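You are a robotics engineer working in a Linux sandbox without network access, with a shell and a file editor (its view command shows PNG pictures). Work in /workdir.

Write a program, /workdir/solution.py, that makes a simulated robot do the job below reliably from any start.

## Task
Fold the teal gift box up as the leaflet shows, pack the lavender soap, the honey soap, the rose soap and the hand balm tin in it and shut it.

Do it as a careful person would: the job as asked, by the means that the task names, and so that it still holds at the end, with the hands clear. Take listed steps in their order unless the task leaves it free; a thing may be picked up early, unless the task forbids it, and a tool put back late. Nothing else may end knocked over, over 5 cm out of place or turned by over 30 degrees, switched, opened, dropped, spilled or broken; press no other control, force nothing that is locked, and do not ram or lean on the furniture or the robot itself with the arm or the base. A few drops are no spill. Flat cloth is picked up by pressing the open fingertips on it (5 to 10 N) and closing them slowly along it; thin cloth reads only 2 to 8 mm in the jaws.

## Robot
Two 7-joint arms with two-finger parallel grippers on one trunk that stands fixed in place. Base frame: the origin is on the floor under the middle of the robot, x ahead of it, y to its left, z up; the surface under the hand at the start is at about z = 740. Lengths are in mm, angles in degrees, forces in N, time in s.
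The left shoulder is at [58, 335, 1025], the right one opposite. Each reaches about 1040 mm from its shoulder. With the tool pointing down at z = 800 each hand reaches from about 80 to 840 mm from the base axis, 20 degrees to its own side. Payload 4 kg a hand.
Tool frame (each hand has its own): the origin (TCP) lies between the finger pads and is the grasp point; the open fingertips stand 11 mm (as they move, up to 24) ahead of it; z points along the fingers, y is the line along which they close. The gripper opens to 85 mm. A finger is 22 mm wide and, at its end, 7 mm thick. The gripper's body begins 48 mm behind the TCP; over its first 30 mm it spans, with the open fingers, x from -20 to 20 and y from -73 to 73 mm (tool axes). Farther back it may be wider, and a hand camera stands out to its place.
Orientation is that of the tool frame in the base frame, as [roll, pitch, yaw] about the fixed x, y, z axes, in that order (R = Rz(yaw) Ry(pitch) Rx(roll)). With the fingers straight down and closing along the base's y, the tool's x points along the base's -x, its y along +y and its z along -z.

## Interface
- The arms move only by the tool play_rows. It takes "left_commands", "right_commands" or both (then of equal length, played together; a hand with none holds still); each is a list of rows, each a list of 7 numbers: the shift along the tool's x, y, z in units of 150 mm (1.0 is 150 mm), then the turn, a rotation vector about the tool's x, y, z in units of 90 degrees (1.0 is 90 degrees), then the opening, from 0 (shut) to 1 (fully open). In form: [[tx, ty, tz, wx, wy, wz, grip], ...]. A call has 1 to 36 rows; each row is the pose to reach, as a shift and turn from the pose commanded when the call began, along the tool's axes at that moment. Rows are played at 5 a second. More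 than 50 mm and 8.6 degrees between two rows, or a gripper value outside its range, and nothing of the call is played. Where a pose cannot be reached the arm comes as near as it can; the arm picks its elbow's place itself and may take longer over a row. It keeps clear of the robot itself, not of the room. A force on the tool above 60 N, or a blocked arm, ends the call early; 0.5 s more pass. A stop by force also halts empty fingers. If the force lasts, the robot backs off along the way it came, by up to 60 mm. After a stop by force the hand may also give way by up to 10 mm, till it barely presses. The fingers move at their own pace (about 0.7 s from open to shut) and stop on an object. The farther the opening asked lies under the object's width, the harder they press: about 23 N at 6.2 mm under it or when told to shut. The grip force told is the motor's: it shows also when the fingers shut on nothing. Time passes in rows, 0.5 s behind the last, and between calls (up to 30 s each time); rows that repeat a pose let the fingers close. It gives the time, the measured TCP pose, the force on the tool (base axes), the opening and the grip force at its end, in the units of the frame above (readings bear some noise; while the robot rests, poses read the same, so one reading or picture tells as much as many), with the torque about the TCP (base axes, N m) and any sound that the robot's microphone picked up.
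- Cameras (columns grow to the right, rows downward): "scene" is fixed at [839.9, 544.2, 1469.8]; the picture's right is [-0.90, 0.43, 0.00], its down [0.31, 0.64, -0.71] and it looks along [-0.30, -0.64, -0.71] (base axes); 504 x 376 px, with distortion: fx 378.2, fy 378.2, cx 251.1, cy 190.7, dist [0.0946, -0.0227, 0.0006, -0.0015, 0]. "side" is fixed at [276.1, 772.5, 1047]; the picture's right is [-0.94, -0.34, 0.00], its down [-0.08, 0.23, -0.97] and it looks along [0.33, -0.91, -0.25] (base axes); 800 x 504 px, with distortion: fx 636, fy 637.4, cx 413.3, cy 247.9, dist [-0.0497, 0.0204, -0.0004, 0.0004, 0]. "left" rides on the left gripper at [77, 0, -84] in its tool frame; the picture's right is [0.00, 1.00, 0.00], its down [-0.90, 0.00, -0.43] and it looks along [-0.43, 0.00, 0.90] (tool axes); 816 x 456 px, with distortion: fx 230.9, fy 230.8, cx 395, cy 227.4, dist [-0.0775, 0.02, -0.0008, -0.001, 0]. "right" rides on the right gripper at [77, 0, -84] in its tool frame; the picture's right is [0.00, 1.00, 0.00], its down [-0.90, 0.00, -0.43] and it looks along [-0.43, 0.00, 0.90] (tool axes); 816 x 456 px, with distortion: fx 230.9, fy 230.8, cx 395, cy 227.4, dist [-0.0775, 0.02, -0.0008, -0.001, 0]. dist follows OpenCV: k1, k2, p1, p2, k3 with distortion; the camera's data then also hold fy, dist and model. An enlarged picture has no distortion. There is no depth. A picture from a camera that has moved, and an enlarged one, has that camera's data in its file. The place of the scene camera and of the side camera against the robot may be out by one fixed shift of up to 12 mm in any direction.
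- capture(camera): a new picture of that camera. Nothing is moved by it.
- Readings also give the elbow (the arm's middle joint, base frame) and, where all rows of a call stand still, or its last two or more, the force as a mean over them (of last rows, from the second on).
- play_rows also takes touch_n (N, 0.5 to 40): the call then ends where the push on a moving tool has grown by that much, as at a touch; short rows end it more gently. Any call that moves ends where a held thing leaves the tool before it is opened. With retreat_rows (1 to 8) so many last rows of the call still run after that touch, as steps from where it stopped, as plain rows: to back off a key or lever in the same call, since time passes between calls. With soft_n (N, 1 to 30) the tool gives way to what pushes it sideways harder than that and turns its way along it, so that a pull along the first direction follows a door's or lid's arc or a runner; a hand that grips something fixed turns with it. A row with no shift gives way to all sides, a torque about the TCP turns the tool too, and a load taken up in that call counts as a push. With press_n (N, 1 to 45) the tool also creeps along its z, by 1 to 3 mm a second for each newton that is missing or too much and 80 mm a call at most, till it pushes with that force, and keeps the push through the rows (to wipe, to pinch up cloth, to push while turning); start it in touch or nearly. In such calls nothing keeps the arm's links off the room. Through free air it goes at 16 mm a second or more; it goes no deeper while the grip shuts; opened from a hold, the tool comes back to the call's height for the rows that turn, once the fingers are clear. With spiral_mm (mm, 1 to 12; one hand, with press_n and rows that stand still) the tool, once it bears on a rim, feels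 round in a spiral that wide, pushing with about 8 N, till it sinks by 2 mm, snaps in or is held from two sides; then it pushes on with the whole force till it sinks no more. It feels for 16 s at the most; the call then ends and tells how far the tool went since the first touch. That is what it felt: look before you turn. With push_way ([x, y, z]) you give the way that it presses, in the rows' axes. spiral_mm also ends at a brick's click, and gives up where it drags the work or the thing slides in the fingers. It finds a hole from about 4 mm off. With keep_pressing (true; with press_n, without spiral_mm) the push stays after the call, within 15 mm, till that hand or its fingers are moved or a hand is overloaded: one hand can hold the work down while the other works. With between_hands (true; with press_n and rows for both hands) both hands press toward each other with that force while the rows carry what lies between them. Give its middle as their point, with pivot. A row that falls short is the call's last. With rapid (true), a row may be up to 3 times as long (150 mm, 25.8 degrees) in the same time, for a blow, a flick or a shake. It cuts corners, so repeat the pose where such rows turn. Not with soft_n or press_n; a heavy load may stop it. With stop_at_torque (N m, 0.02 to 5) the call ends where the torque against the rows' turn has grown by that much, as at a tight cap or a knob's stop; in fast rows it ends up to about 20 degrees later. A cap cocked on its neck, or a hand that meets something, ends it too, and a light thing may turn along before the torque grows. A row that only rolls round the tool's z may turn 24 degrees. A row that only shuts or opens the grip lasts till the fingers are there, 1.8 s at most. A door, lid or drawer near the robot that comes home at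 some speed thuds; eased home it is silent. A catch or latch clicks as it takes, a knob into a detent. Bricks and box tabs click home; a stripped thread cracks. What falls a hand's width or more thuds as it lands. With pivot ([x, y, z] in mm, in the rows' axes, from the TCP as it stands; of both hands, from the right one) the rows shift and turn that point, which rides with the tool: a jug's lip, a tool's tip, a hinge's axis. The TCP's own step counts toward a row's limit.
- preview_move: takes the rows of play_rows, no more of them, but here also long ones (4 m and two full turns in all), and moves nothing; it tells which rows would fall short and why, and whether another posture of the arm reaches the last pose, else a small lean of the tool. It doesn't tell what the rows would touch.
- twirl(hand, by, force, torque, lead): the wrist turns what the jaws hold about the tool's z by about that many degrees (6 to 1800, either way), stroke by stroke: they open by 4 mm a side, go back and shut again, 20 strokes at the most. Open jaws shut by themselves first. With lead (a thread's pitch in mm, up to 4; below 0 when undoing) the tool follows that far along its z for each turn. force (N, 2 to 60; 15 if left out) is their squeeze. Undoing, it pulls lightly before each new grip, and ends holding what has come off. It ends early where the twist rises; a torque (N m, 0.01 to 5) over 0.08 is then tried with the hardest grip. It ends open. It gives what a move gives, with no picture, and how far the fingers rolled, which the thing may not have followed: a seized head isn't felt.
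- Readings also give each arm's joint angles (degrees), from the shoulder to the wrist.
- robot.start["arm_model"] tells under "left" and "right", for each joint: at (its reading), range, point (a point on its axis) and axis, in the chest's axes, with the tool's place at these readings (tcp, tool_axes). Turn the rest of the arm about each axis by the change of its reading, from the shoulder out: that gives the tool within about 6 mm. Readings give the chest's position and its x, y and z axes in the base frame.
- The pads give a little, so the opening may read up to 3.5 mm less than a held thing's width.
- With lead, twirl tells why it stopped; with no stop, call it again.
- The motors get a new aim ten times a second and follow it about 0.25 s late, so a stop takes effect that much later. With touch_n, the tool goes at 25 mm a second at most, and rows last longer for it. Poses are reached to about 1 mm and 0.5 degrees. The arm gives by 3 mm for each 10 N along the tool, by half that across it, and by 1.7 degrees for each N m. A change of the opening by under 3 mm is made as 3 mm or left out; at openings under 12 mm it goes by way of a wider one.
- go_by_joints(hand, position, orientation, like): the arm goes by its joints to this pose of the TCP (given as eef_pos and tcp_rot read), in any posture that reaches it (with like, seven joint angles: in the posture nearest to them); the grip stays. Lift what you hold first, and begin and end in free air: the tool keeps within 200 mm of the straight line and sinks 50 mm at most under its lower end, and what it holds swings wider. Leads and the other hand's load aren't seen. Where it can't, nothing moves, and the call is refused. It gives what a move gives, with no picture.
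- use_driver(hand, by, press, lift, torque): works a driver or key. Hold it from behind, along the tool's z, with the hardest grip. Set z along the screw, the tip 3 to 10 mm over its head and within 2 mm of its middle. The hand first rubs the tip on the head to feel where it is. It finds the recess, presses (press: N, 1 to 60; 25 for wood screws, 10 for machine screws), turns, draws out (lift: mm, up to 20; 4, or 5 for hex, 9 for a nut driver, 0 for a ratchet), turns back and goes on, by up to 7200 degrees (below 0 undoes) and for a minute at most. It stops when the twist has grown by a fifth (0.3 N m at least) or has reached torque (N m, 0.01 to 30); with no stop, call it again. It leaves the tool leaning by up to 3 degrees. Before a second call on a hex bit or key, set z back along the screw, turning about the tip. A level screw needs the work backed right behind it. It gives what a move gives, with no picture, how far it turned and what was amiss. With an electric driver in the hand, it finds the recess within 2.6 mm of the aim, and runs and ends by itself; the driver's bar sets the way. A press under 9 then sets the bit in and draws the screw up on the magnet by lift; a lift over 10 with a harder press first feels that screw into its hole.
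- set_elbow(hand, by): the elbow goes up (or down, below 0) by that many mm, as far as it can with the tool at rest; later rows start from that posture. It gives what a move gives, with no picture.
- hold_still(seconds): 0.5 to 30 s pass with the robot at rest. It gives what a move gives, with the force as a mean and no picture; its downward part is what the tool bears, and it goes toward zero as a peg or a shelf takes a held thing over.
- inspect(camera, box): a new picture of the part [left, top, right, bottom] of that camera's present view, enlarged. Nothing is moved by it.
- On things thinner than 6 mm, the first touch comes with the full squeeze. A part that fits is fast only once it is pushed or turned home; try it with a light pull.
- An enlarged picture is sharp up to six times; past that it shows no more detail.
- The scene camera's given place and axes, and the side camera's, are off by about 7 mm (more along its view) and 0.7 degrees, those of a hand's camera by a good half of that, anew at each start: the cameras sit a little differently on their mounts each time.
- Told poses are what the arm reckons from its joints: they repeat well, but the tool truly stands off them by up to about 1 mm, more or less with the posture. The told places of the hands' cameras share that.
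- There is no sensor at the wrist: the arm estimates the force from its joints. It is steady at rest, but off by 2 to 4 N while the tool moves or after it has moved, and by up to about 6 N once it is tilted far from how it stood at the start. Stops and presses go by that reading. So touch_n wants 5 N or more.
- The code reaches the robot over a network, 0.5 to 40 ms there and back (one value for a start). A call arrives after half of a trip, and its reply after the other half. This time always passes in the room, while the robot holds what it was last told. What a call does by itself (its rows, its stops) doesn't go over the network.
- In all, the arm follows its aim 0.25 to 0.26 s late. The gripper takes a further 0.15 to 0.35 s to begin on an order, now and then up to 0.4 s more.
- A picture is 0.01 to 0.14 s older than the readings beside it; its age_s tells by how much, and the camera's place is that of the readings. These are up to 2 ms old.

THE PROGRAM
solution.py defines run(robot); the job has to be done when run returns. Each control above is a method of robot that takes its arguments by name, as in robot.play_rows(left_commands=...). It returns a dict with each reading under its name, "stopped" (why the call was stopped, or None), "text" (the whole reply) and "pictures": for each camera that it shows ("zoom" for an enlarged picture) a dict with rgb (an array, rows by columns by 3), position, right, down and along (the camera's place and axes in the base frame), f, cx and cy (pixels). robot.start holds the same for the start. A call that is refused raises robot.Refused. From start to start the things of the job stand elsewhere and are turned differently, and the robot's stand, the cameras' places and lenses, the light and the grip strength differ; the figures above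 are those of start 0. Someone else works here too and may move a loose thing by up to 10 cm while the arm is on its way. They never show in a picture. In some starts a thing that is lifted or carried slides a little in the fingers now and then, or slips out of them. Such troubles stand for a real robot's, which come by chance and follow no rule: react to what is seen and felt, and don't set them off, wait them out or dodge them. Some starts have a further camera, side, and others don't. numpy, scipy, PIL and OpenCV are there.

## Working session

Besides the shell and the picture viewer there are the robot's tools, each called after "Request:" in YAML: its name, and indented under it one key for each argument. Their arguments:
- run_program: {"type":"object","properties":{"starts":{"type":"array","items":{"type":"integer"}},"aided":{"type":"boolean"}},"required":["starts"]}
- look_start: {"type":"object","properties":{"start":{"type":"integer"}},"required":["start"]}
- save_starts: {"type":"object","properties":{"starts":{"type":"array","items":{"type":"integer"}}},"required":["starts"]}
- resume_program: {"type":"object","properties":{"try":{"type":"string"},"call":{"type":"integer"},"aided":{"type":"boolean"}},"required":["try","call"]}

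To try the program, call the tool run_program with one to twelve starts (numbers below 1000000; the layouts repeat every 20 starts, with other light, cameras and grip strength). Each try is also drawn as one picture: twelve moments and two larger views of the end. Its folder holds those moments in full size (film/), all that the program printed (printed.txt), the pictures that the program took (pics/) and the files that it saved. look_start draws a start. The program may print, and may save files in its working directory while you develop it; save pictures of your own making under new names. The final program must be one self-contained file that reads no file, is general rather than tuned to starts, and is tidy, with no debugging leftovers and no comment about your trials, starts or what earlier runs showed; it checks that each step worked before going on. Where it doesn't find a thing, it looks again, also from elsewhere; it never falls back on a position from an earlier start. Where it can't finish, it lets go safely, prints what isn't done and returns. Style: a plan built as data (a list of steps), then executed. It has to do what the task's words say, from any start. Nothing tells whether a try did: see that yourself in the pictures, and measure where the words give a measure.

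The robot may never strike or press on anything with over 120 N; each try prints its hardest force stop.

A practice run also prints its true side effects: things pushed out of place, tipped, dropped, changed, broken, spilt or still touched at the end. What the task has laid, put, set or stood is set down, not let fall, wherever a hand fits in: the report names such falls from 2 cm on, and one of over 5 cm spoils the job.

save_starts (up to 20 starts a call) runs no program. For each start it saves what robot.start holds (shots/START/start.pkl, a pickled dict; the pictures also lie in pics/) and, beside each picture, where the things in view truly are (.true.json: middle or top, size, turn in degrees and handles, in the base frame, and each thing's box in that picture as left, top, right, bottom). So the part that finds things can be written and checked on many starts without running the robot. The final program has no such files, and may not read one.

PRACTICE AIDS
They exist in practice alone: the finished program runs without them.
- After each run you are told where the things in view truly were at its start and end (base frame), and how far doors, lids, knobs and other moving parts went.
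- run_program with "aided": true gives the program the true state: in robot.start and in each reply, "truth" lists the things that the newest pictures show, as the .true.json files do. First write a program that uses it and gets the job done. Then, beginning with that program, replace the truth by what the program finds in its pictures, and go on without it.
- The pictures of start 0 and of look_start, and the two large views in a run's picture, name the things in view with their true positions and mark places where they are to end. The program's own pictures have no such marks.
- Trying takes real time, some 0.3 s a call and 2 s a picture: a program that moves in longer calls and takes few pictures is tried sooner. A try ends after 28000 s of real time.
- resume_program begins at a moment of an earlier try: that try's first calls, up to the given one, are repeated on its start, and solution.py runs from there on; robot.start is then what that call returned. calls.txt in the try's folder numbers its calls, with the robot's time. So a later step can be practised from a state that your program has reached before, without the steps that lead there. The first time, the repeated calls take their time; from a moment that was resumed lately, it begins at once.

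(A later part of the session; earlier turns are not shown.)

View /workdir/m0.png

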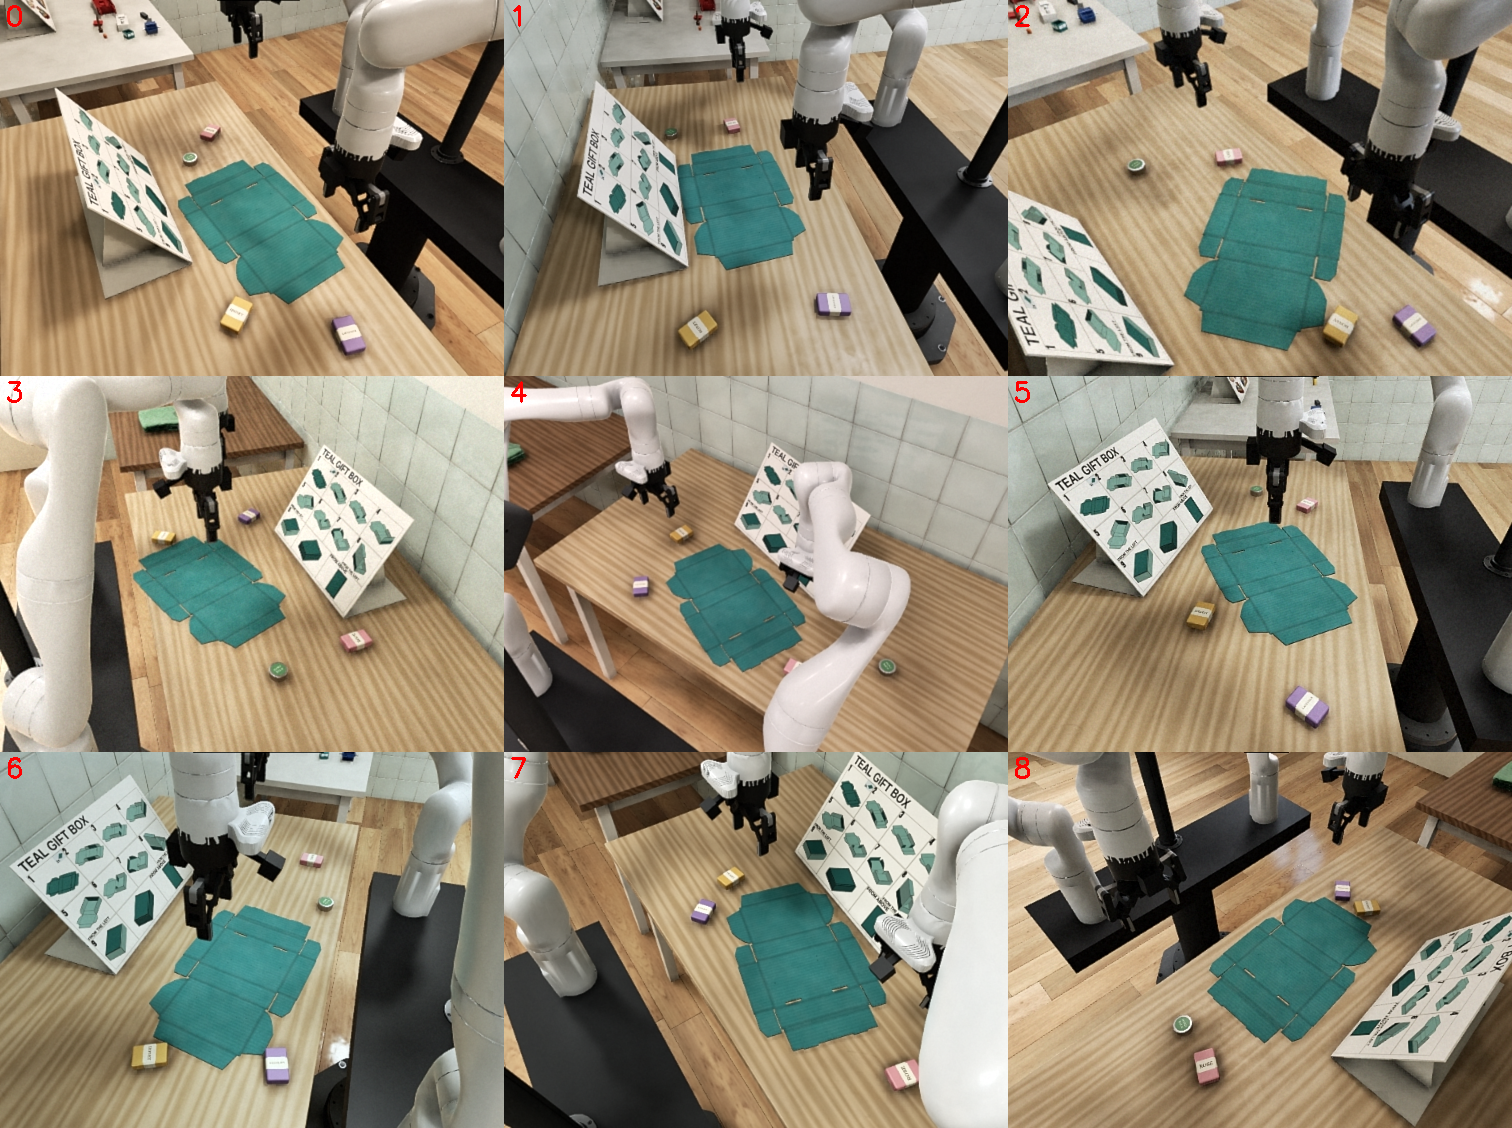

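View /workdir/m1.png

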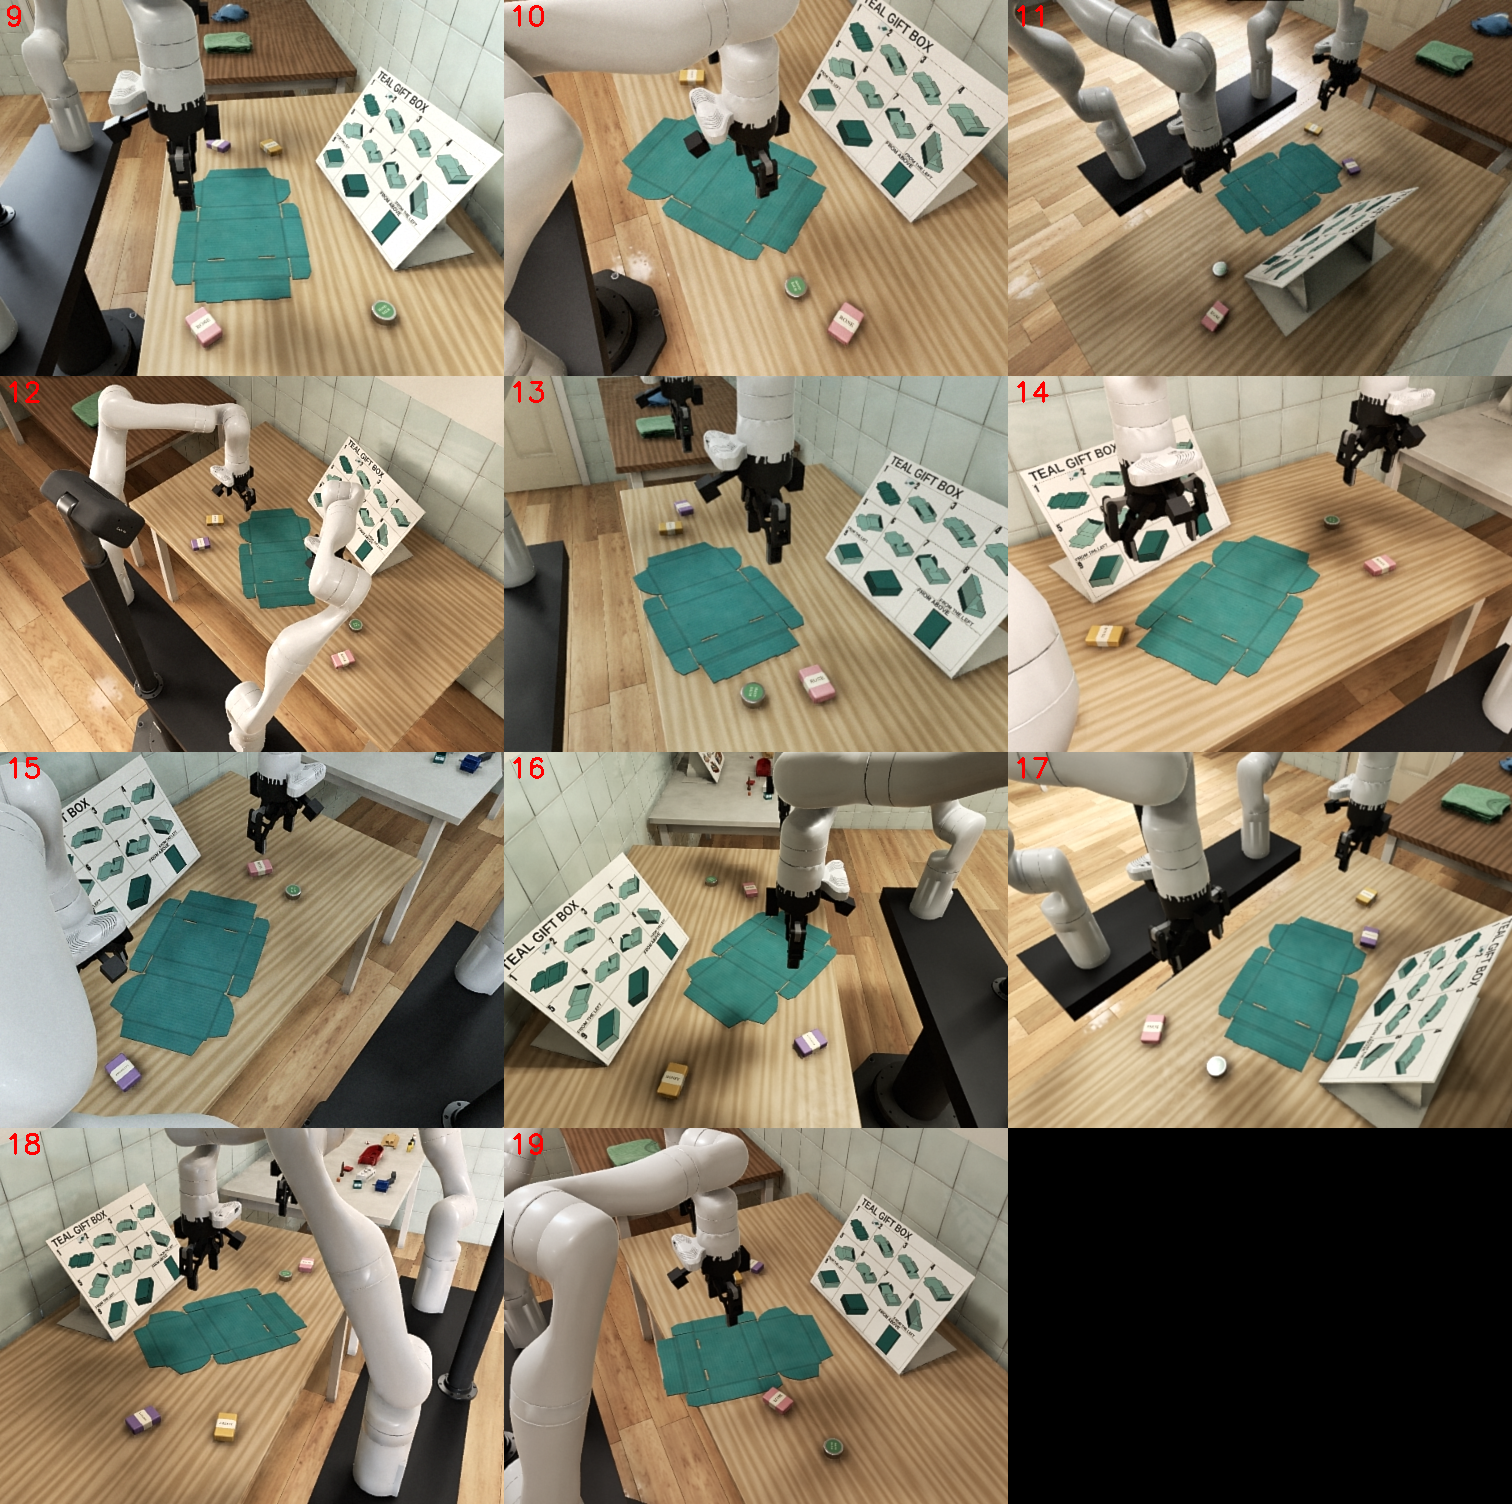

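```bash
mkdir -p /workdir/dev; cd /workdir; cat > dev/lib0.py <<'EOF'
import numpy as np, cv2, pickle
from scipy.spatial.transform import Rotation as Rot

def unit(v):
    v=np.asarray(v,float); return v/np.linalg.norm(v)
def rpy(a): return Rot.from_euler('xyz',a,degrees=True).as_matrix()
def rot(axis,deg): return Rot.from_rotvec(unit(axis)*np.radians(deg)).as_matrix()
DOWN=np.diag([-1.,1,-1])
Z=np.array([0,0,1.])
class Bot:
    def __init__(s,robot):
        s.r=robot; s.last=robot.start
        s.p={h:np.array(s.last[h+'_eef_pos'],float) for h in('left','right')}
        s.R={h:rpy(s.last[h+'_tcp_rot']) for h in('left','right')}
        s.g={h:min(85.,s.last[h+'_grip_width']) for h in('left','right')}
    def rows(s,h,poses):
        out=[]
        for p,R,g in poses:
            out.append([*(s.R[h].T@(p-s.p[h])/150),*(Rot.from_matrix(s.R[h].T@R).as_rotvec()/(np.pi/2)),g/85])
        return [[float(x) for x in r] for r in out]
    def play(s,paths,**kw):
        n=max(len(v) for v in paths.values())
        paths={h:list(v)+[v[-1]]*(n-len(v)) for h,v in paths.items()}
        for i in range(0,n,36):
            a={h+'_commands':s.rows(h,v[i:i+36]) for h,v in paths.items()}
            s.last=s.r.play_rows(**a,**kw)
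            for h,v in paths.items():
                s.p[h],s.R[h],s.g[h]=v[i:i+36][-1]
            if s.last['stopped']:
                print('STOP',s.last['stopped'])
                for h in paths:
                    s.p[h]=np.array(s.last[h+'_eef_pos']); s.R[h]=rpy(s.last[h+'_tcp_rot'])
                break
        return s.last
    def line(s,h,p=None,R=None,g=None,mm=35,deg=7,frm=None):
        p0,R0,g0=frm or (s.p[h],s.R[h],s.g[h])
        p=p0 if p is None else np.array(p,float); R=R0 if R is None else R; g=g0 if g is None else g
        w=Rot.from_matrix(R0.T@R).as_rotvec()
        n=int(max(1,np.ceil(np.linalg.norm(p-p0)/mm),np.ceil(np.degrees(np.linalg.norm(w))/deg)))
        return [(p0+(p-p0)*k/n,R0@Rot.from_rotvec(w*k/n).as_matrix(),g) for k in range(1,n+1)]
    def move(s,h,p=None,R=None,g=None,mm=35,deg=7,**kw):
        return s.play({h:s.line(h,p,R,g,mm,deg)},**kw)
def save(name,pic):
    cv2.imwrite(name+'.png',pic['rgb'][...,::-1]); pickle.dump(pic,open(name+'.pkl','wb'))
EOF
cat dev/lib0.py > solution.py; cat >> solution.py <<'EOF'

def run(robot):
    b=Bot(robot)
    print(robot.start.get('truth'))
    r=b.move('right',[450,-400,1050])
    print(r['text'], list(r['pictures']))
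    R=rot([0,1,0],-35)@DOWN
    r=b.move('left',[650,-50,1020],R)
    print(r['text'])
    r=robot.capture(camera='left'); save('leaf',r['pictures']['left'])
    print(r['text'])
    for i,(x,y) in enumerate([(200,0),(400,0),(200,150),(400,150)]):
        r=robot.inspect(camera='left',box=[x,y,x+220,y+170]); save('leafz%d'%i,r['pictures']['zoom'])
    r=b.move('left',[560,-20,1000],rot([0,1,0],-25.5)@DOWN)
    r=robot.capture(camera='left'); save('top',r['pictures']['left'])
    r=b.move('left',[560,-20,900],rot([0,1,0],0)@DOWN)
    r=robot.capture(camera='left'); save('top2',r['pictures']['left'])
    r=robot.inspect(camera='side',box=[170,90,400,300]); save('sidez',r['pictures']['zoom'])
EOF
```

```text
(no output)
```

Request:
run_program:
  starts: [0]
  aided: true

```text
start 0: the program ran to its end; ended at 6 s after 12 calls; force stops 0; side effects: none; picture: runs/002_start0/film.png
truly, at the start (base frame, mm): teal gift box middle [562.0, -71.0, 741.0], turned 8.0 degrees; lavender soap middle [534.0, 323.0, 750.0], turned 78.0 degrees; teal gift box inside top [561.0, -69.0, 743.0], turned 8.0 degrees; honey soap middle [711.0, 193.0, 750.0], turned 38.0 degrees; rose soap middle [530.0, -406.0, 750.0], turned -140.0 degrees; hand balm tin middle [633.0, -309.0, 749.0], turned 16.0 degrees; teal gift box lid flap middle [525.0, 184.0, 741.0], turned to 0.0 degrees (shut 90.0, open 0.0); teal gift box lid middle [537.0, 104.0, 741.0], turned to -0.0 degrees (shut 90.0, open 0.0); teal gift box left lid wing middle [423.0, 90.0, 741.0], turned to 0.0 degrees (shut 90.0, open 0.0); teal gift box right lid wing middle [650.0, 123.0, 741.0], turned to 0.0 degrees (shut 90.0, open 0.0); teal gift box back wall middle [549.0, 19.0, 741.0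], turned to -0.0 degrees (shut 90.0, open 0.0); teal gift box left back ear middle [425.0, 1.0, 741.0], turned to 0.0 degrees (shut 90.0, open 0.0); teal gift box left front ear middle [450.0, -180.0, 741.0], turned to -0.0 degrees (shut 90.0, open 0.0); teal gift box right back ear middle [673.0, 36.0, 741.0], turned to 0.0 degrees (shut 90.0, open 0.0); teal gift box inner wall middle [582.0, -214.0, 741.0], turned to -0.0 degrees (shut 90.0, open 0.0); teal gift box wall top middle [578.0, -188.0, 741.0], turned to -0.0 degrees (shut 90.0, open 0.0)
truly, at the end (base frame, mm): teal gift box middle [562.0, -71.0, 741.0], turned 8.0 degrees; lavender soap middle [534.0, 323.0, 750.0], turned 78.0 degrees; teal gift box inside top [561.0, -69.0, 743.0], turned 8.0 degrees; honey soap middle [711.0, 193.0, 750.0], turned 38.0 degrees; rose soap middle [530.0, -406.0, 750.0], turned -140.0 degrees; hand balm tin middle [633.0, -309.0, 749.0], turned 16.0 degrees; teal gift box back wall middle [549.0, 19.0, 741.0], turned to -0.0 degrees (shut 90.0, open 0.0); teal gift box lid middle [537.0, 104.0, 741.0], turned to -0.0 degrees (shut 90.0, open 0.0); teal gift box right back ear middle [673.0, 36.0, 741.0], turned to 0.0 degrees (shut 90.0, open 0.0); teal gift box right side middle [686.0, -53.0, 741.0], turned to 0.0 degrees (shut 90.0, open 0.0); teal gift box left back ear middle [425.0, 1.0, 741.0], turned to 0.0 degrees (shut 90.0, open 0.0); teal gift box left side middle [437.0, -88.0, 741.0], turned to 0.0 degrees (shut 90.0, open 0.0); teal gift box front wall middle [574.0, -161.0, 741.0], turned to -0.0 degrees (shut 90.0, open 0.0); teal gift box wall top middle [578.0, -188.0, 741.0], turned to -0.0 degrees (shut 90.0, open 0.0); teal gift box right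 lid wing middle [650.0, 123.0, 741.0], turned to 0.0 degrees (shut 90.0, open 0.0); teal gift box left lid wing middle [423.0, 90.0, 741.0], turned to 0.0 degrees (shut 90.0, open 0.0)
truly, parts that move: teal gift box lid flap turns from 90 (shut) to 0 (open) degrees: 0 at the start, 0 to 0 on the way, 0 at the end; teal gift box lid turns from 90 (shut) to 0 (open) degrees: -0 at the start, -0 to -0 on the way, -0 at the end; teal gift box left lid wing turns from 90 (shut) to 0 (open) degrees: 0 at the start, 0 to 0 on the way, 0 at the end; teal gift box right lid wing turns from 90 (shut) to 0 (open) degrees: 0 at the start, 0 to 0 on the way, 0 at the end; teal gift box back wall turns from 90 (shut) to 0 (open) degrees: -0 at the start, -0 to -0 on the way, -0 at the end; teal gift box left back ear turns from 90 (shut) to 0 (open) degrees: 0 at the start, 0 to 0 on the way, 0 at the end; teal gift box left front ear turns from 90 (shut) to 0 (open) degrees: -0 at the start, -0 to -0 on the way, -0 at the end; teal gift box right back ear turns from 90 (shut) to 0 (open) degrees: 0 at the start, 0 to 0 on the way, 0 at the end
turns', 'axis': [0.99, 0.14, 0.0], 'pivot': [428.0, -26.0, 741.0], 'now': 0.0, 'shut_open': [90.0, 0.0]}, {'name': 'teal gift box left front ear', 'centre': [450.0, -180.0, 741.0], 'handles': [[463.0, -201.0, 741.0]], 'moves': 'turns', 'axis': [-0.99, -0.14, 0.0], 'pivot': [446.0, -151.0, 741.0], 'now': -0.0, 'shut_open': [90.0, 0.0]}, {'name': 'teal gift box right back ear', 'centre': [673.0, 36.0, 741.0], 'handles': [[666.0, 56.0, 741.0]], 'moves': 'turns', 'axis': [0.99, 0.14, 0.0], 'pivot': [678.0, 10.0, 741.0], 'now': 0.0, 'shut_open': [90.0, 0.0]}, {'name': 'teal gift box inner wall', 'centre': [582.0, -214.0, 741.0], 'handles': [[584.0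, -230.0, 741.0]], 'moves': 'turns', 'axis': [-0.99, -0.14, 0.0], 'pivot': [579.0, -191.0, 741.0], 'now': -0.0, 'shut_open': [90.0, 0.0]}, {'name': 'teal gift box wall top', 'centre': [578.0, -188.0, 741.0], 'moves': 'turns', 'axis': [-0.99, -0.14, 0.0], 'pivot': [578.0, -184.0, 741.0], 'now': -0.0, 'shut_open': [90.0, 0.0]}]
t: 1.2
left_eef_pos: [502.8, 206.3, 981.3]
left_tcp_rot: [-179.9, 0.0, -179.9]
left_wrist_force: [0.3, 0.3, 0.4]
left_ft_torque: [-0.07, 0.08, -0.03]
left_grip_width: 85.2
left_grip_force: 0.0
left_joint angles: [-17.3, 33.5, -53.8, 87.4, 27.6, 73.1, 139.9]
left_elbow: [274.9, 406.2, 1377.9]
right_eef_pos: [450.1, -400.8, 1050.5]
right_tcp_rot: [179.8, 0.1, 180.0]
right_wrist_force: [-0.7, -0.8, 2.4]
right_ft_torque: [0.07, -0.14, -0.02]
right_grip_width: 85.2
right_grip_force: 0.0
right_joint angles: [-60.3, 38.9, -89.6, 89.8, 38.7, 89.7, 150.6]
right_elbow: [177.9, -561.1, 1356.0]
right joints allow a turn about the tool's z of: [360.0, -50.0]
chest position: [0.2, 0.0, 1024.8]
chest axes: [[1.0, 0.0, 0.0], [0.0, 1.0, 0.0], [0.0, 0.0, 1.0]] []
t: 3.5
left_eef_pos: [650.0, -51.1, 1019.5]
left_tcp_rot: [179.7, 34.9, 179.8]
left_wrist_force: [0.9, 3.4, -1.2]
left_ft_torque: [-0.36, 0.19, -0.23]
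left_grip_width: 85.2
left_grip_force: 0.1
left_joint angles: [25.4, 42.8, -36.1, 66.3, 57.7, 62.8, 109.6]
left_elbow: [318.0, 215.1, 1335.9]
right_eef_pos: [450.0, -400.3, 1050.2]
right_tcp_rot: [-179.9, 0.0, -180.0]
right_wrist_force: [-0.1, -0.8, 2.4]
right_ft_torque: [0.12, -0.15, 0.02]
right_grip_width: 85.2
right_grip_force: 0.1
right_joint angles: [-60.0, 38.7, -89.5, 89.9, 38.8, 89.8, 150.5]
right_elbow: [178.9, -559.2, 1357.1]
left joints allow a turn about the tool's z of: [70.0, -350.0]
chest position: [0.2, 0.0, 1024.8]
chest axes: [[1.0, 0.0, -0.0001], [0.0, 1.0, 0.0], [0.0001, 0.0, 1.0]]
taken
```

```bash
cd /workdir; ls -R runs/002_start0; cat runs/002_start0/calls.txt
```

```text
runs/002_start0:
calls.txt
film
film.png
leaf.pkl
leaf.png
leafz0.pkl
leafz0.png
leafz1.pkl
leafz1.png
leafz2.pkl
leafz2.png
leafz3.pkl
leafz3.png
pics
printed.txt
sidez.pkl
sidez.png
solution.py
top.pkl
top.png
top2.pkl
top2.png

runs/002_start0/film:
00_0s.png
01_0s.png
02_0s.png
03_6s.png
04_6s.png
05_6s.png
06_6s.png
07_6s.png
08_6s.png
09_6s.png
10_6s.png
11_6s.png

runs/002_start0/pics:
000_left.json
000_left.png
000_right.json
000_right.png
000_scene.json
000_scene.png
000_side.json
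000_side.png
003_left.json
003_left.png
004_zoom.json
004_zoom.png
005_zoom.json
005_zoom.png
006_zoom.json
006_zoom.png
007_zoom.json
007_zoom.png
009_left.json
009_left.png
012_left.json
012_left.png
013_zoom.json
013_zoom.png
1 1.2 s play_rows
2 3.5 s play_rows
3 3.5 s capture
4 3.5 s inspect
5 3.5 s inspect
6 3.6 s inspect
7 3.6 s inspect
8 4.7 s play_rows
9 4.8 s capture
10 6.2 s play_rows
11 6.2 s capture
12 6.2 s inspect
```

View /workdir/runs/002_start0/film.png

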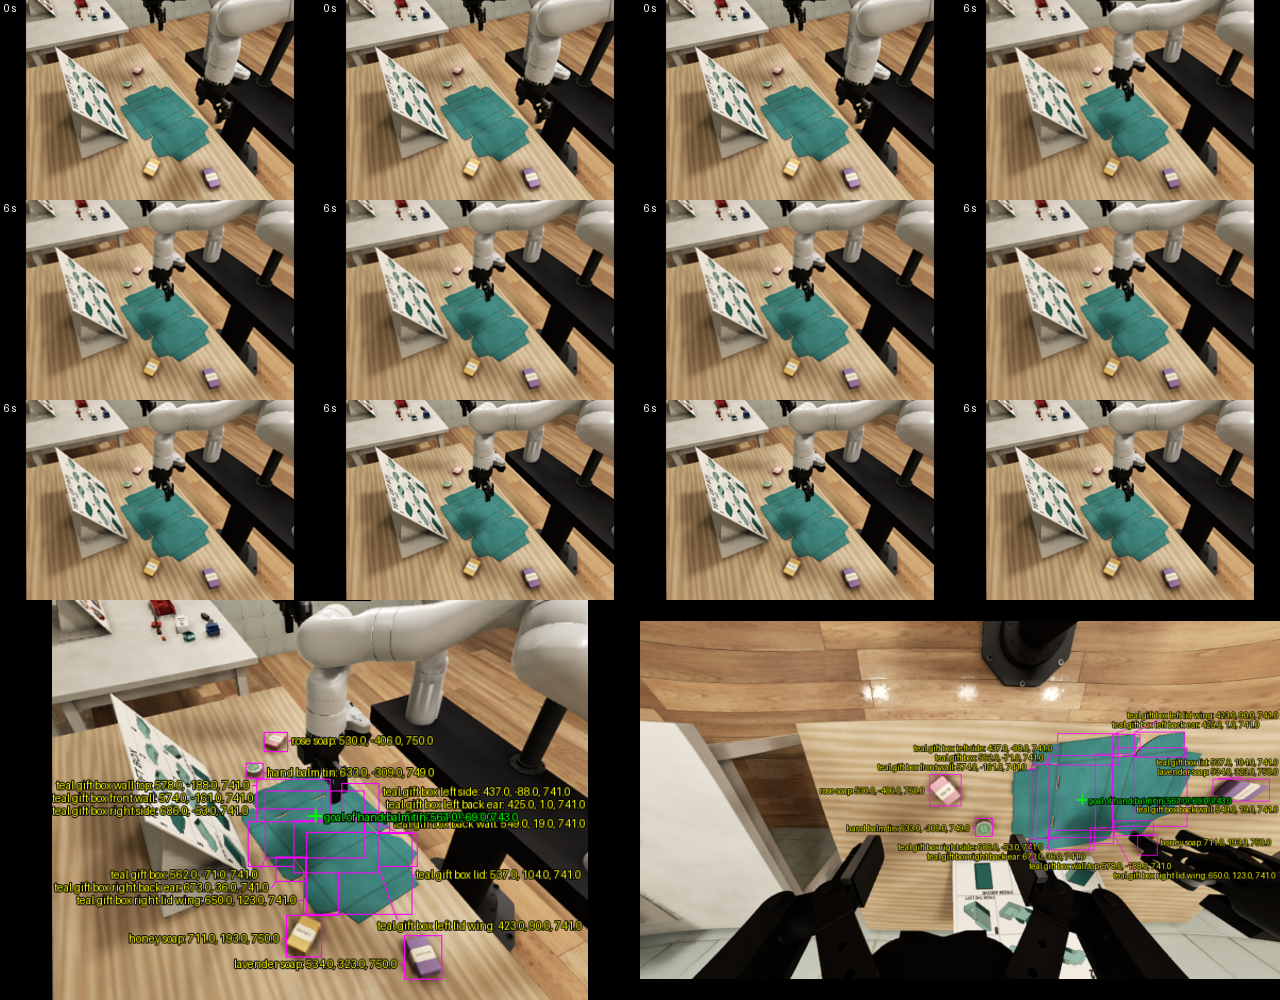

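```bash
cd /workdir/runs/002_start0; python3 -c "
import cv2,numpy as np
for n in ['leaf','leafz0','leafz1','leafz2','leafz3','sidez','top','top2']: print(n,cv2.imread(n+'.png').shape)
z=[cv2.imread(f'leafz{i}.png') for i in range(4)]
cv2.imwrite('/workdir/v.png',np.vstack([np.hstack(z[:2]),np.hstack(z[2:])])[::-1,::-1])
cv2.imwrite('/workdir/v2.png',np.vstack([cv2.imread(n+'.png') for n in ['leaf','top','top2']]))
"; cat pics/004_zoom.json
```

```text
leaf (456, 816, 3)
leafz0 (453, 816, 3)
leafz1 (453, 816, 3)
leafz2 (453, 816, 3)
leafz3 (453, 816, 3)
sidez (506, 800, 3)
top (456, 816, 3)
top2 (456, 816, 3)
{"position": [539.4, -51.2, 1045.4], "right": [-0.0004, 1.0, 0.0028], "down": [0.493, -0.0022, 0.87], "along": [0.87, 0.0018, -0.493], "f": 559.1, "cx": 629.1, "cy": 592.4, "age_s": 0.045}
```

View /workdir/v.png

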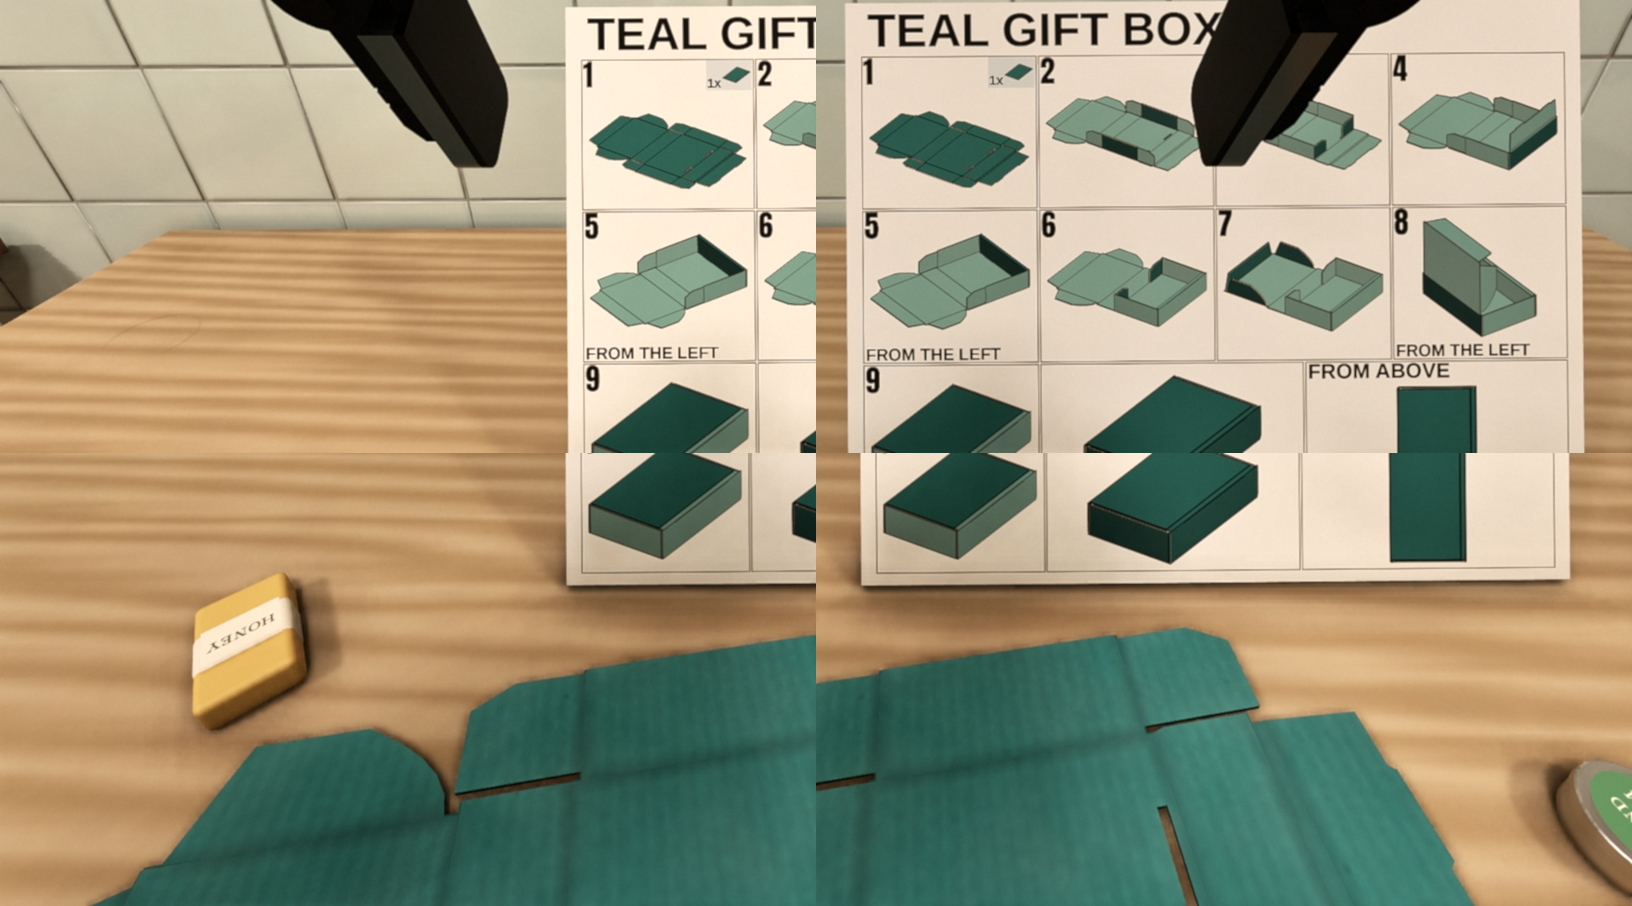

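View /workdir/v2.png

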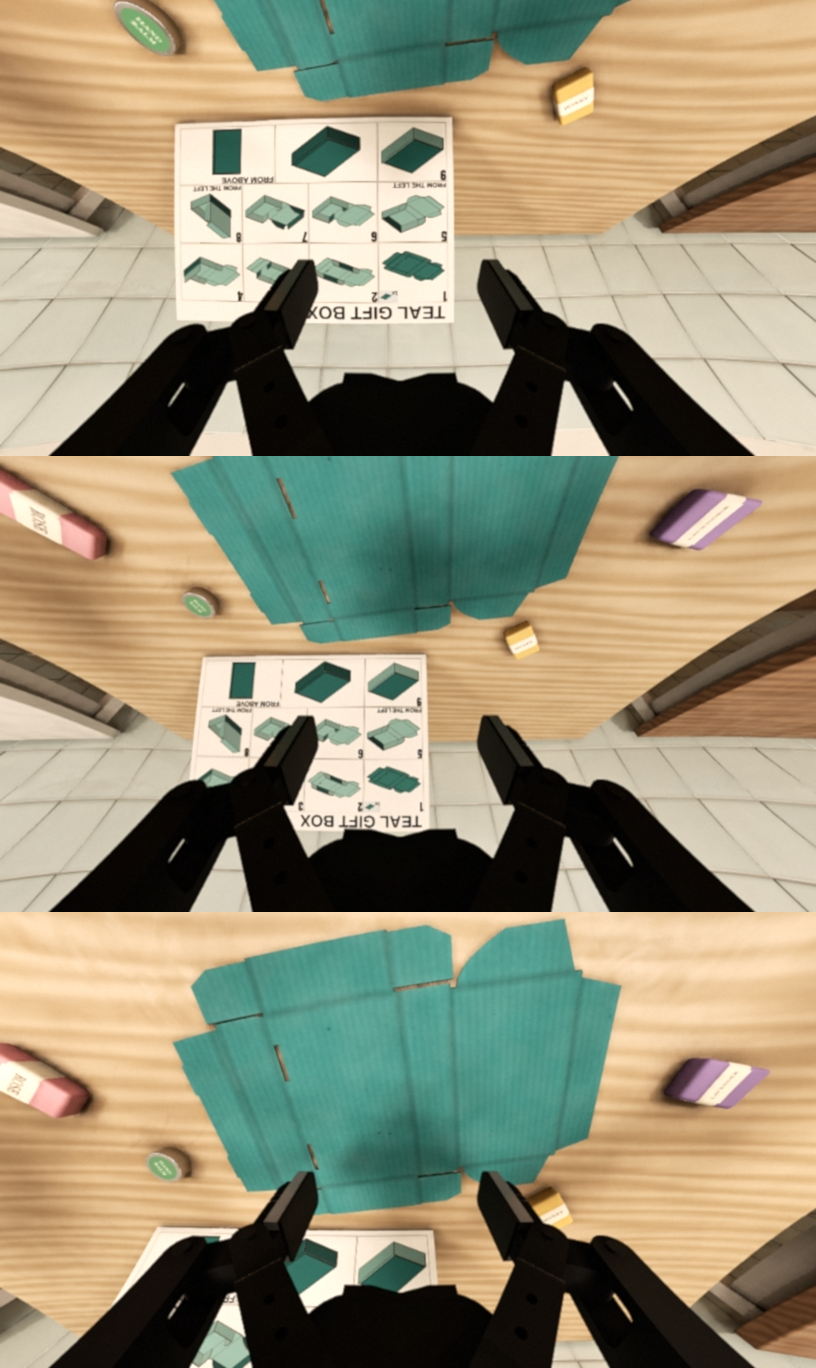

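View /workdir/runs/002_start0/sidez.png

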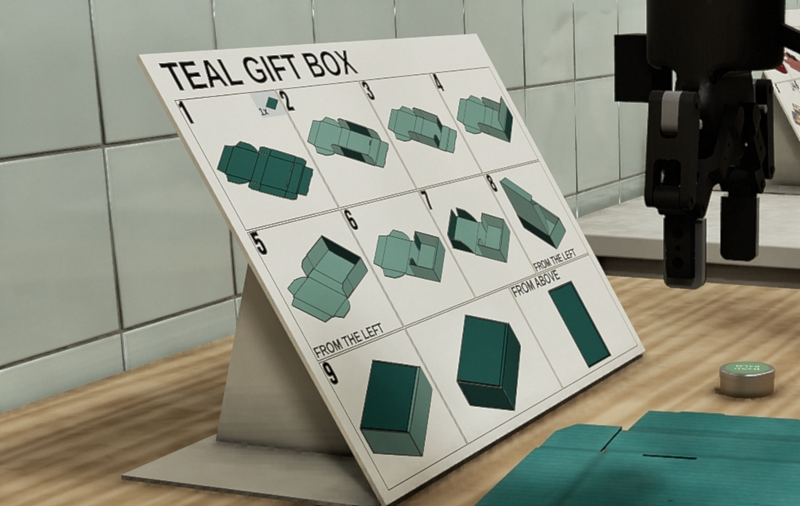

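```bash
cd /workdir; python3 -c "
import json,glob,numpy as np,collections
D=collections.defaultdict(list)
for i in range(20):
    th={}
    for f in glob.glob(f'/workdir/shots/{i}/pics/*.true.json'):
        for t in json.load(open(f))['things']: th[t['name']]=t
    b=th['teal gift box'];a=np.radians(b['yaw']);R=np.array([[np.cos(a),-np.sin(a),0],[np.sin(a),np.cos(a),0],[0,0,1]]);c=np.array(b['centre'])
    for n,t in th.items():
        if 'pivot' in t:
            D[n].append(np.r_[R.T@(t['centre']-c),R.T@(t['pivot']-c),R.T@t['axis'],R.T@(t['handles'][0]-c) if 'handles' in t else [0,0,0],t['shut_open']])
np.set_printoptions(precision=1,suppress=True,linewidth=200)
for n,v in sorted(D.items()): print(f'{n[14:]:18}',len(v),np.mean(v,0))
"
cat dev/lib0.py > solution.py; cat >> solution.py <<'EOF'

def run(robot):
    b=Bot(robot)
    r=b.move('right',[450,-480,1050])
    R=rot([0,1,0],-35)@DOWN
    r=b.move('left',[690,-110,1100],R)
    r=robot.capture(camera='left'); save('leaf',r['pictures']['left'])
    for i,(x,y) in enumerate([(270,30),(400,30),(270,100),(400,100),(270,170),(400,170)]):
        r=robot.inspect(camera='left',box=[x,y,x+140,y+78]); save('leafz%d'%i,r['pictures']['zoom'])
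    k=0
    for y in (-190,-70,50,150):
      for x in (470,560,650):
        r=b.move('left',[x+10,y,860],rot([0,1,0],25.5)@DOWN)
        r=robot.inspect(camera='left',box=[250,100,540,262]); save('top%d'%k,r['pictures']['zoom']); k+=1
EOF
```

```text
back wall          14 [-0.1 90.8  0.   0.  66.5  0.   1.   0.   0.   0.   0.   0.  90.   0. ]
front wall         18 [  0.2 -90.9   0.    0.2 -66.7   0.   -1.   -0.    0.    0.    0.    0.   90.    0. ]
inner wall         20 [   0.2 -145.1    0.     0.2 -121.4    0.    -1.    -0.     0.     0.1 -160.7    0.    90.     0. ]
left back ear      14 [-125.5   90.     0.  -126.2   63.     0.     1.     0.     0.  -115.8  110.7    0.    90.     0. ]
left front ear     14 [-125.5  -92.4    0.  -126.2  -63.2    0.    -1.    -0.     0.  -115.6 -115.3    0.    90.     0. ]
left lid wing      17 [-114.9  179.     0.   -97.   176.3    0.    -0.     1.     0.  -129.1  190.2    0.    90.     0. ]
left side          10 [-125.6   -0.2    0.  -101.4   -0.2    0.    -0.     1.     0.     0.     0.     0.    90.     0. ]
lid                19 [ -0.  176.3   0.   -0.  114.6   0.    1.    0.    0.    0.    0.    0.   90.    0. ]
lid flap           15 [  0.1 257.3   0.    0.2 237.5   0.    1.    0.    0.    0.2 269.6   0.   90.    0. ]
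right back ear     7 [125.4  90.4   0.  126.4  63.2   0.    1.    0.    0.  121.3 110.7   0.   90.    0. ]
right front ear    13 [ 125.7  -92.2    0.   126.5  -63.     0.    -1.    -0.     0.   121.5 -115.     0.    90.     0. ]
right lid wing     12 [114.8 179.    0.   97.  176.3   0.    0.   -1.    0.  129.1 190.4   0.   90.    0. ]
right side         8 [125.7  -0.    0.  101.6   0.1   0.    0.   -1.    0.    0.    0.    0.   90.    0. ]
wall top           19 [   0.1 -118.2    0.     0.2 -114.6    0.    -1.    -0.     0.     0.     0.     0.    90.     0. ]
```

Request:
run_program:
  starts: [0]

```text
start 0: the program ran to its end; ended at 23 s after 33 calls; force stops 0; side effects: none; picture: runs/003_start0/film.png
truly, at the start (base frame, mm): teal gift box middle [562.0, -71.0, 741.0], turned 8.0 degrees; lavender soap middle [534.0, 323.0, 750.0], turned 78.0 degrees; teal gift box inside top [561.0, -69.0, 743.0], turned 8.0 degrees; honey soap middle [711.0, 193.0, 750.0], turned 38.0 degrees; rose soap middle [530.0, -406.0, 750.0], turned -140.0 degrees; hand balm tin middle [633.0, -309.0, 749.0], turned 16.0 degrees; teal gift box lid flap middle [525.0, 184.0, 741.0], turned to 0.0 degrees (shut 90.0, open 0.0); teal gift box lid middle [537.0, 104.0, 741.0], turned to -0.0 degrees (shut 90.0, open 0.0); teal gift box left lid wing middle [423.0, 90.0, 741.0], turned to 0.0 degrees (shut 90.0, open 0.0); teal gift box right lid wing middle [650.0, 123.0, 741.0], turned to 0.0 degrees (shut 90.0, open 0.0); teal gift box back wall middle [549.0, 19.0, 741.0], turned to -0.0 degrees (shut 90.0, open 0.0); teal gift box left back ear middle [425.0, 1.0, 741.0], turned to 0.0 degrees (shut 90.0, open 0.0); teal gift box left front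 ear middle [450.0, -180.0, 741.0], turned to -0.0 degrees (shut 90.0, open 0.0); teal gift box right back ear middle [673.0, 36.0, 741.0], turned to 0.0 degrees (shut 90.0, open 0.0); teal gift box inner wall middle [582.0, -214.0, 741.0], turned to -0.0 degrees (shut 90.0, open 0.0); teal gift box wall top middle [578.0, -188.0, 741.0], turned to -0.0 degrees (shut 90.0, open 0.0)
truly, at the end (base frame, mm): teal gift box middle [562.0, -71.0, 741.0], turned 8.0 degrees; lavender soap middle [534.0, 323.0, 750.0], turned 78.0 degrees; teal gift box inside top [561.0, -69.0, 743.0], turned 8.0 degrees; honey soap middle [711.0, 193.0, 750.0], turned 38.0 degrees; rose soap middle [530.0, -406.0, 750.0], turned -140.0 degrees; hand balm tin middle [633.0, -309.0, 749.0], turned 16.0 degrees; teal gift box lid flap middle [525.0, 184.0, 741.0], turned to 0.0 degrees (shut 90.0, open 0.0); teal gift box right lid wing middle [650.0, 123.0, 741.0], turned to 0.0 degrees (shut 90.0, open 0.0); teal gift box lid middle [537.0, 104.0, 741.0], turned to -0.0 degrees (shut 90.0, open 0.0); teal gift box right back ear middle [673.0, 36.0, 741.0], turned to 0.0 degrees (shut 90.0, open 0.0); teal gift box back wall middle [549.0, 19.0, 741.0], turned to -0.0 degrees (shut 90.0, open 0.0); teal gift box left lid wing middle [423.0, 90.0, 741.0], turned to 0.0 degrees (shut 90.0, open 0.0); teal gift box left back ear middle [425.0, 1.0, 741.0], turned to 0.0 degrees (shut 90.0, open 0.0); teal gift box right side middle [686.0, -53.0, 741.0], turned to 0.0 degrees (shut 90.0, open 0.0); teal gift box left side middle [437.0, -88.0, 741.0], turned to 0.0 degrees (shut 90.0, open 0.0); teal gift box inner wall middle [582.0, -214.0, 741.0], turned to -0.0 degrees (shut 90.0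, open 0.0)
truly, parts that move: teal gift box lid flap turns from 90 (shut) to 0 (open) degrees: 0 at the start, 0 to 0 on the way, 0 at the end; teal gift box lid turns from 90 (shut) to 0 (open) degrees: -0 at the start, -0 to -0 on the way, -0 at the end; teal gift box left lid wing turns from 90 (shut) to 0 (open) degrees: 0 at the start, 0 to 0 on the way, 0 at the end; teal gift box right lid wing turns from 90 (shut) to 0 (open) degrees: 0 at the start, 0 to 0 on the way, 0 at the end; teal gift box back wall turns from 90 (shut) to 0 (open) degrees: -0 at the start, -0 to -0 on the way, -0 at the end; teal gift box left back ear turns from 90 (shut) to 0 (open) degrees: 0 at the start, 0 to 0 on the way, 0 at the end; teal gift box left front ear turns from 90 (shut) to 0 (open) degrees: -0 at the start, -0 to -0 on the way, -0 at the end; teal gift box right back ear turns from 90 (shut) to 0 (open) degrees: 0 at the start, 0 to 0 on the way, 0 at the end
```

```bash
cd /workdir/runs/003_start0; python3 -c "
import cv2,numpy as np,pickle
z=[cv2.imread(f'leafz{i}.png') for i in range(6)]
cv2.imwrite('/workdir/v.png',np.vstack([np.hstack(z[:2]),np.hstack(z[2:4]),np.hstack(z[4:])])[::-1,::-1])
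S=3.
u,v=np.meshgrid(np.arange(-165,165,1/S),np.arange(-190,295,1/S))
a=np.radians(7.9);c=np.array([562,-71])
P=np.stack([c[0]+np.cos(a)*u-np.sin(a)*v,c[1]+np.sin(a)*u+np.cos(a)*v,0*u+743],-1)
best=np.full(u.shape,1e9);out=np.zeros(u.shape+(3,),np.uint8)
for k in range(12):
    p=pickle.load(open(f'top{k}.pkl','rb'))
    d=P-p['position'];zz=d@p['along'];x=p['cx']+p['f']*(d@p['right'])/zz;y=p['cy']+p['f']*(d@p['down'])/zz
    H,W=p['rgb'].shape[:2]
    im=cv2.remap(p['rgb'],x.astype('f4'),y.astype('f4'),cv2.INTER_LINEAR)
    dist=np.hypot(d[...,0],d[...,1]); ok=(x>0)&(x<W-1)&(y>0)&(y<H-1)&(dist<best)
    out[ok]=im[ok];best[ok]=dist[ok]
print(p['position'],p['f'])
out=np.ascontiguousarray(out[...,::-1])
cv2.imwrite('/workdir/ortho0.png',out)
for x in range(-150,151,50): cv2.line(out,(int((x+165)*S),0),(int((x+165)*S),10),(0,0,255)); cv2.putText(out,str(x),(int((x+165)*S),25),0,.5,(0,0,255))
for y in range(-150,291,50): cv2.line(out,(0,int((y+190)*S)),(10,int((y+190)*S)),(0,0,255)); cv2.putText(out,str(y),(12,int((y+190)*S)),0,.5,(0,0,255))
cv2.imwrite('/workdir/v2.png',out)
"
```

```text
[ 510.1  197.  1059.1] 616.1
```

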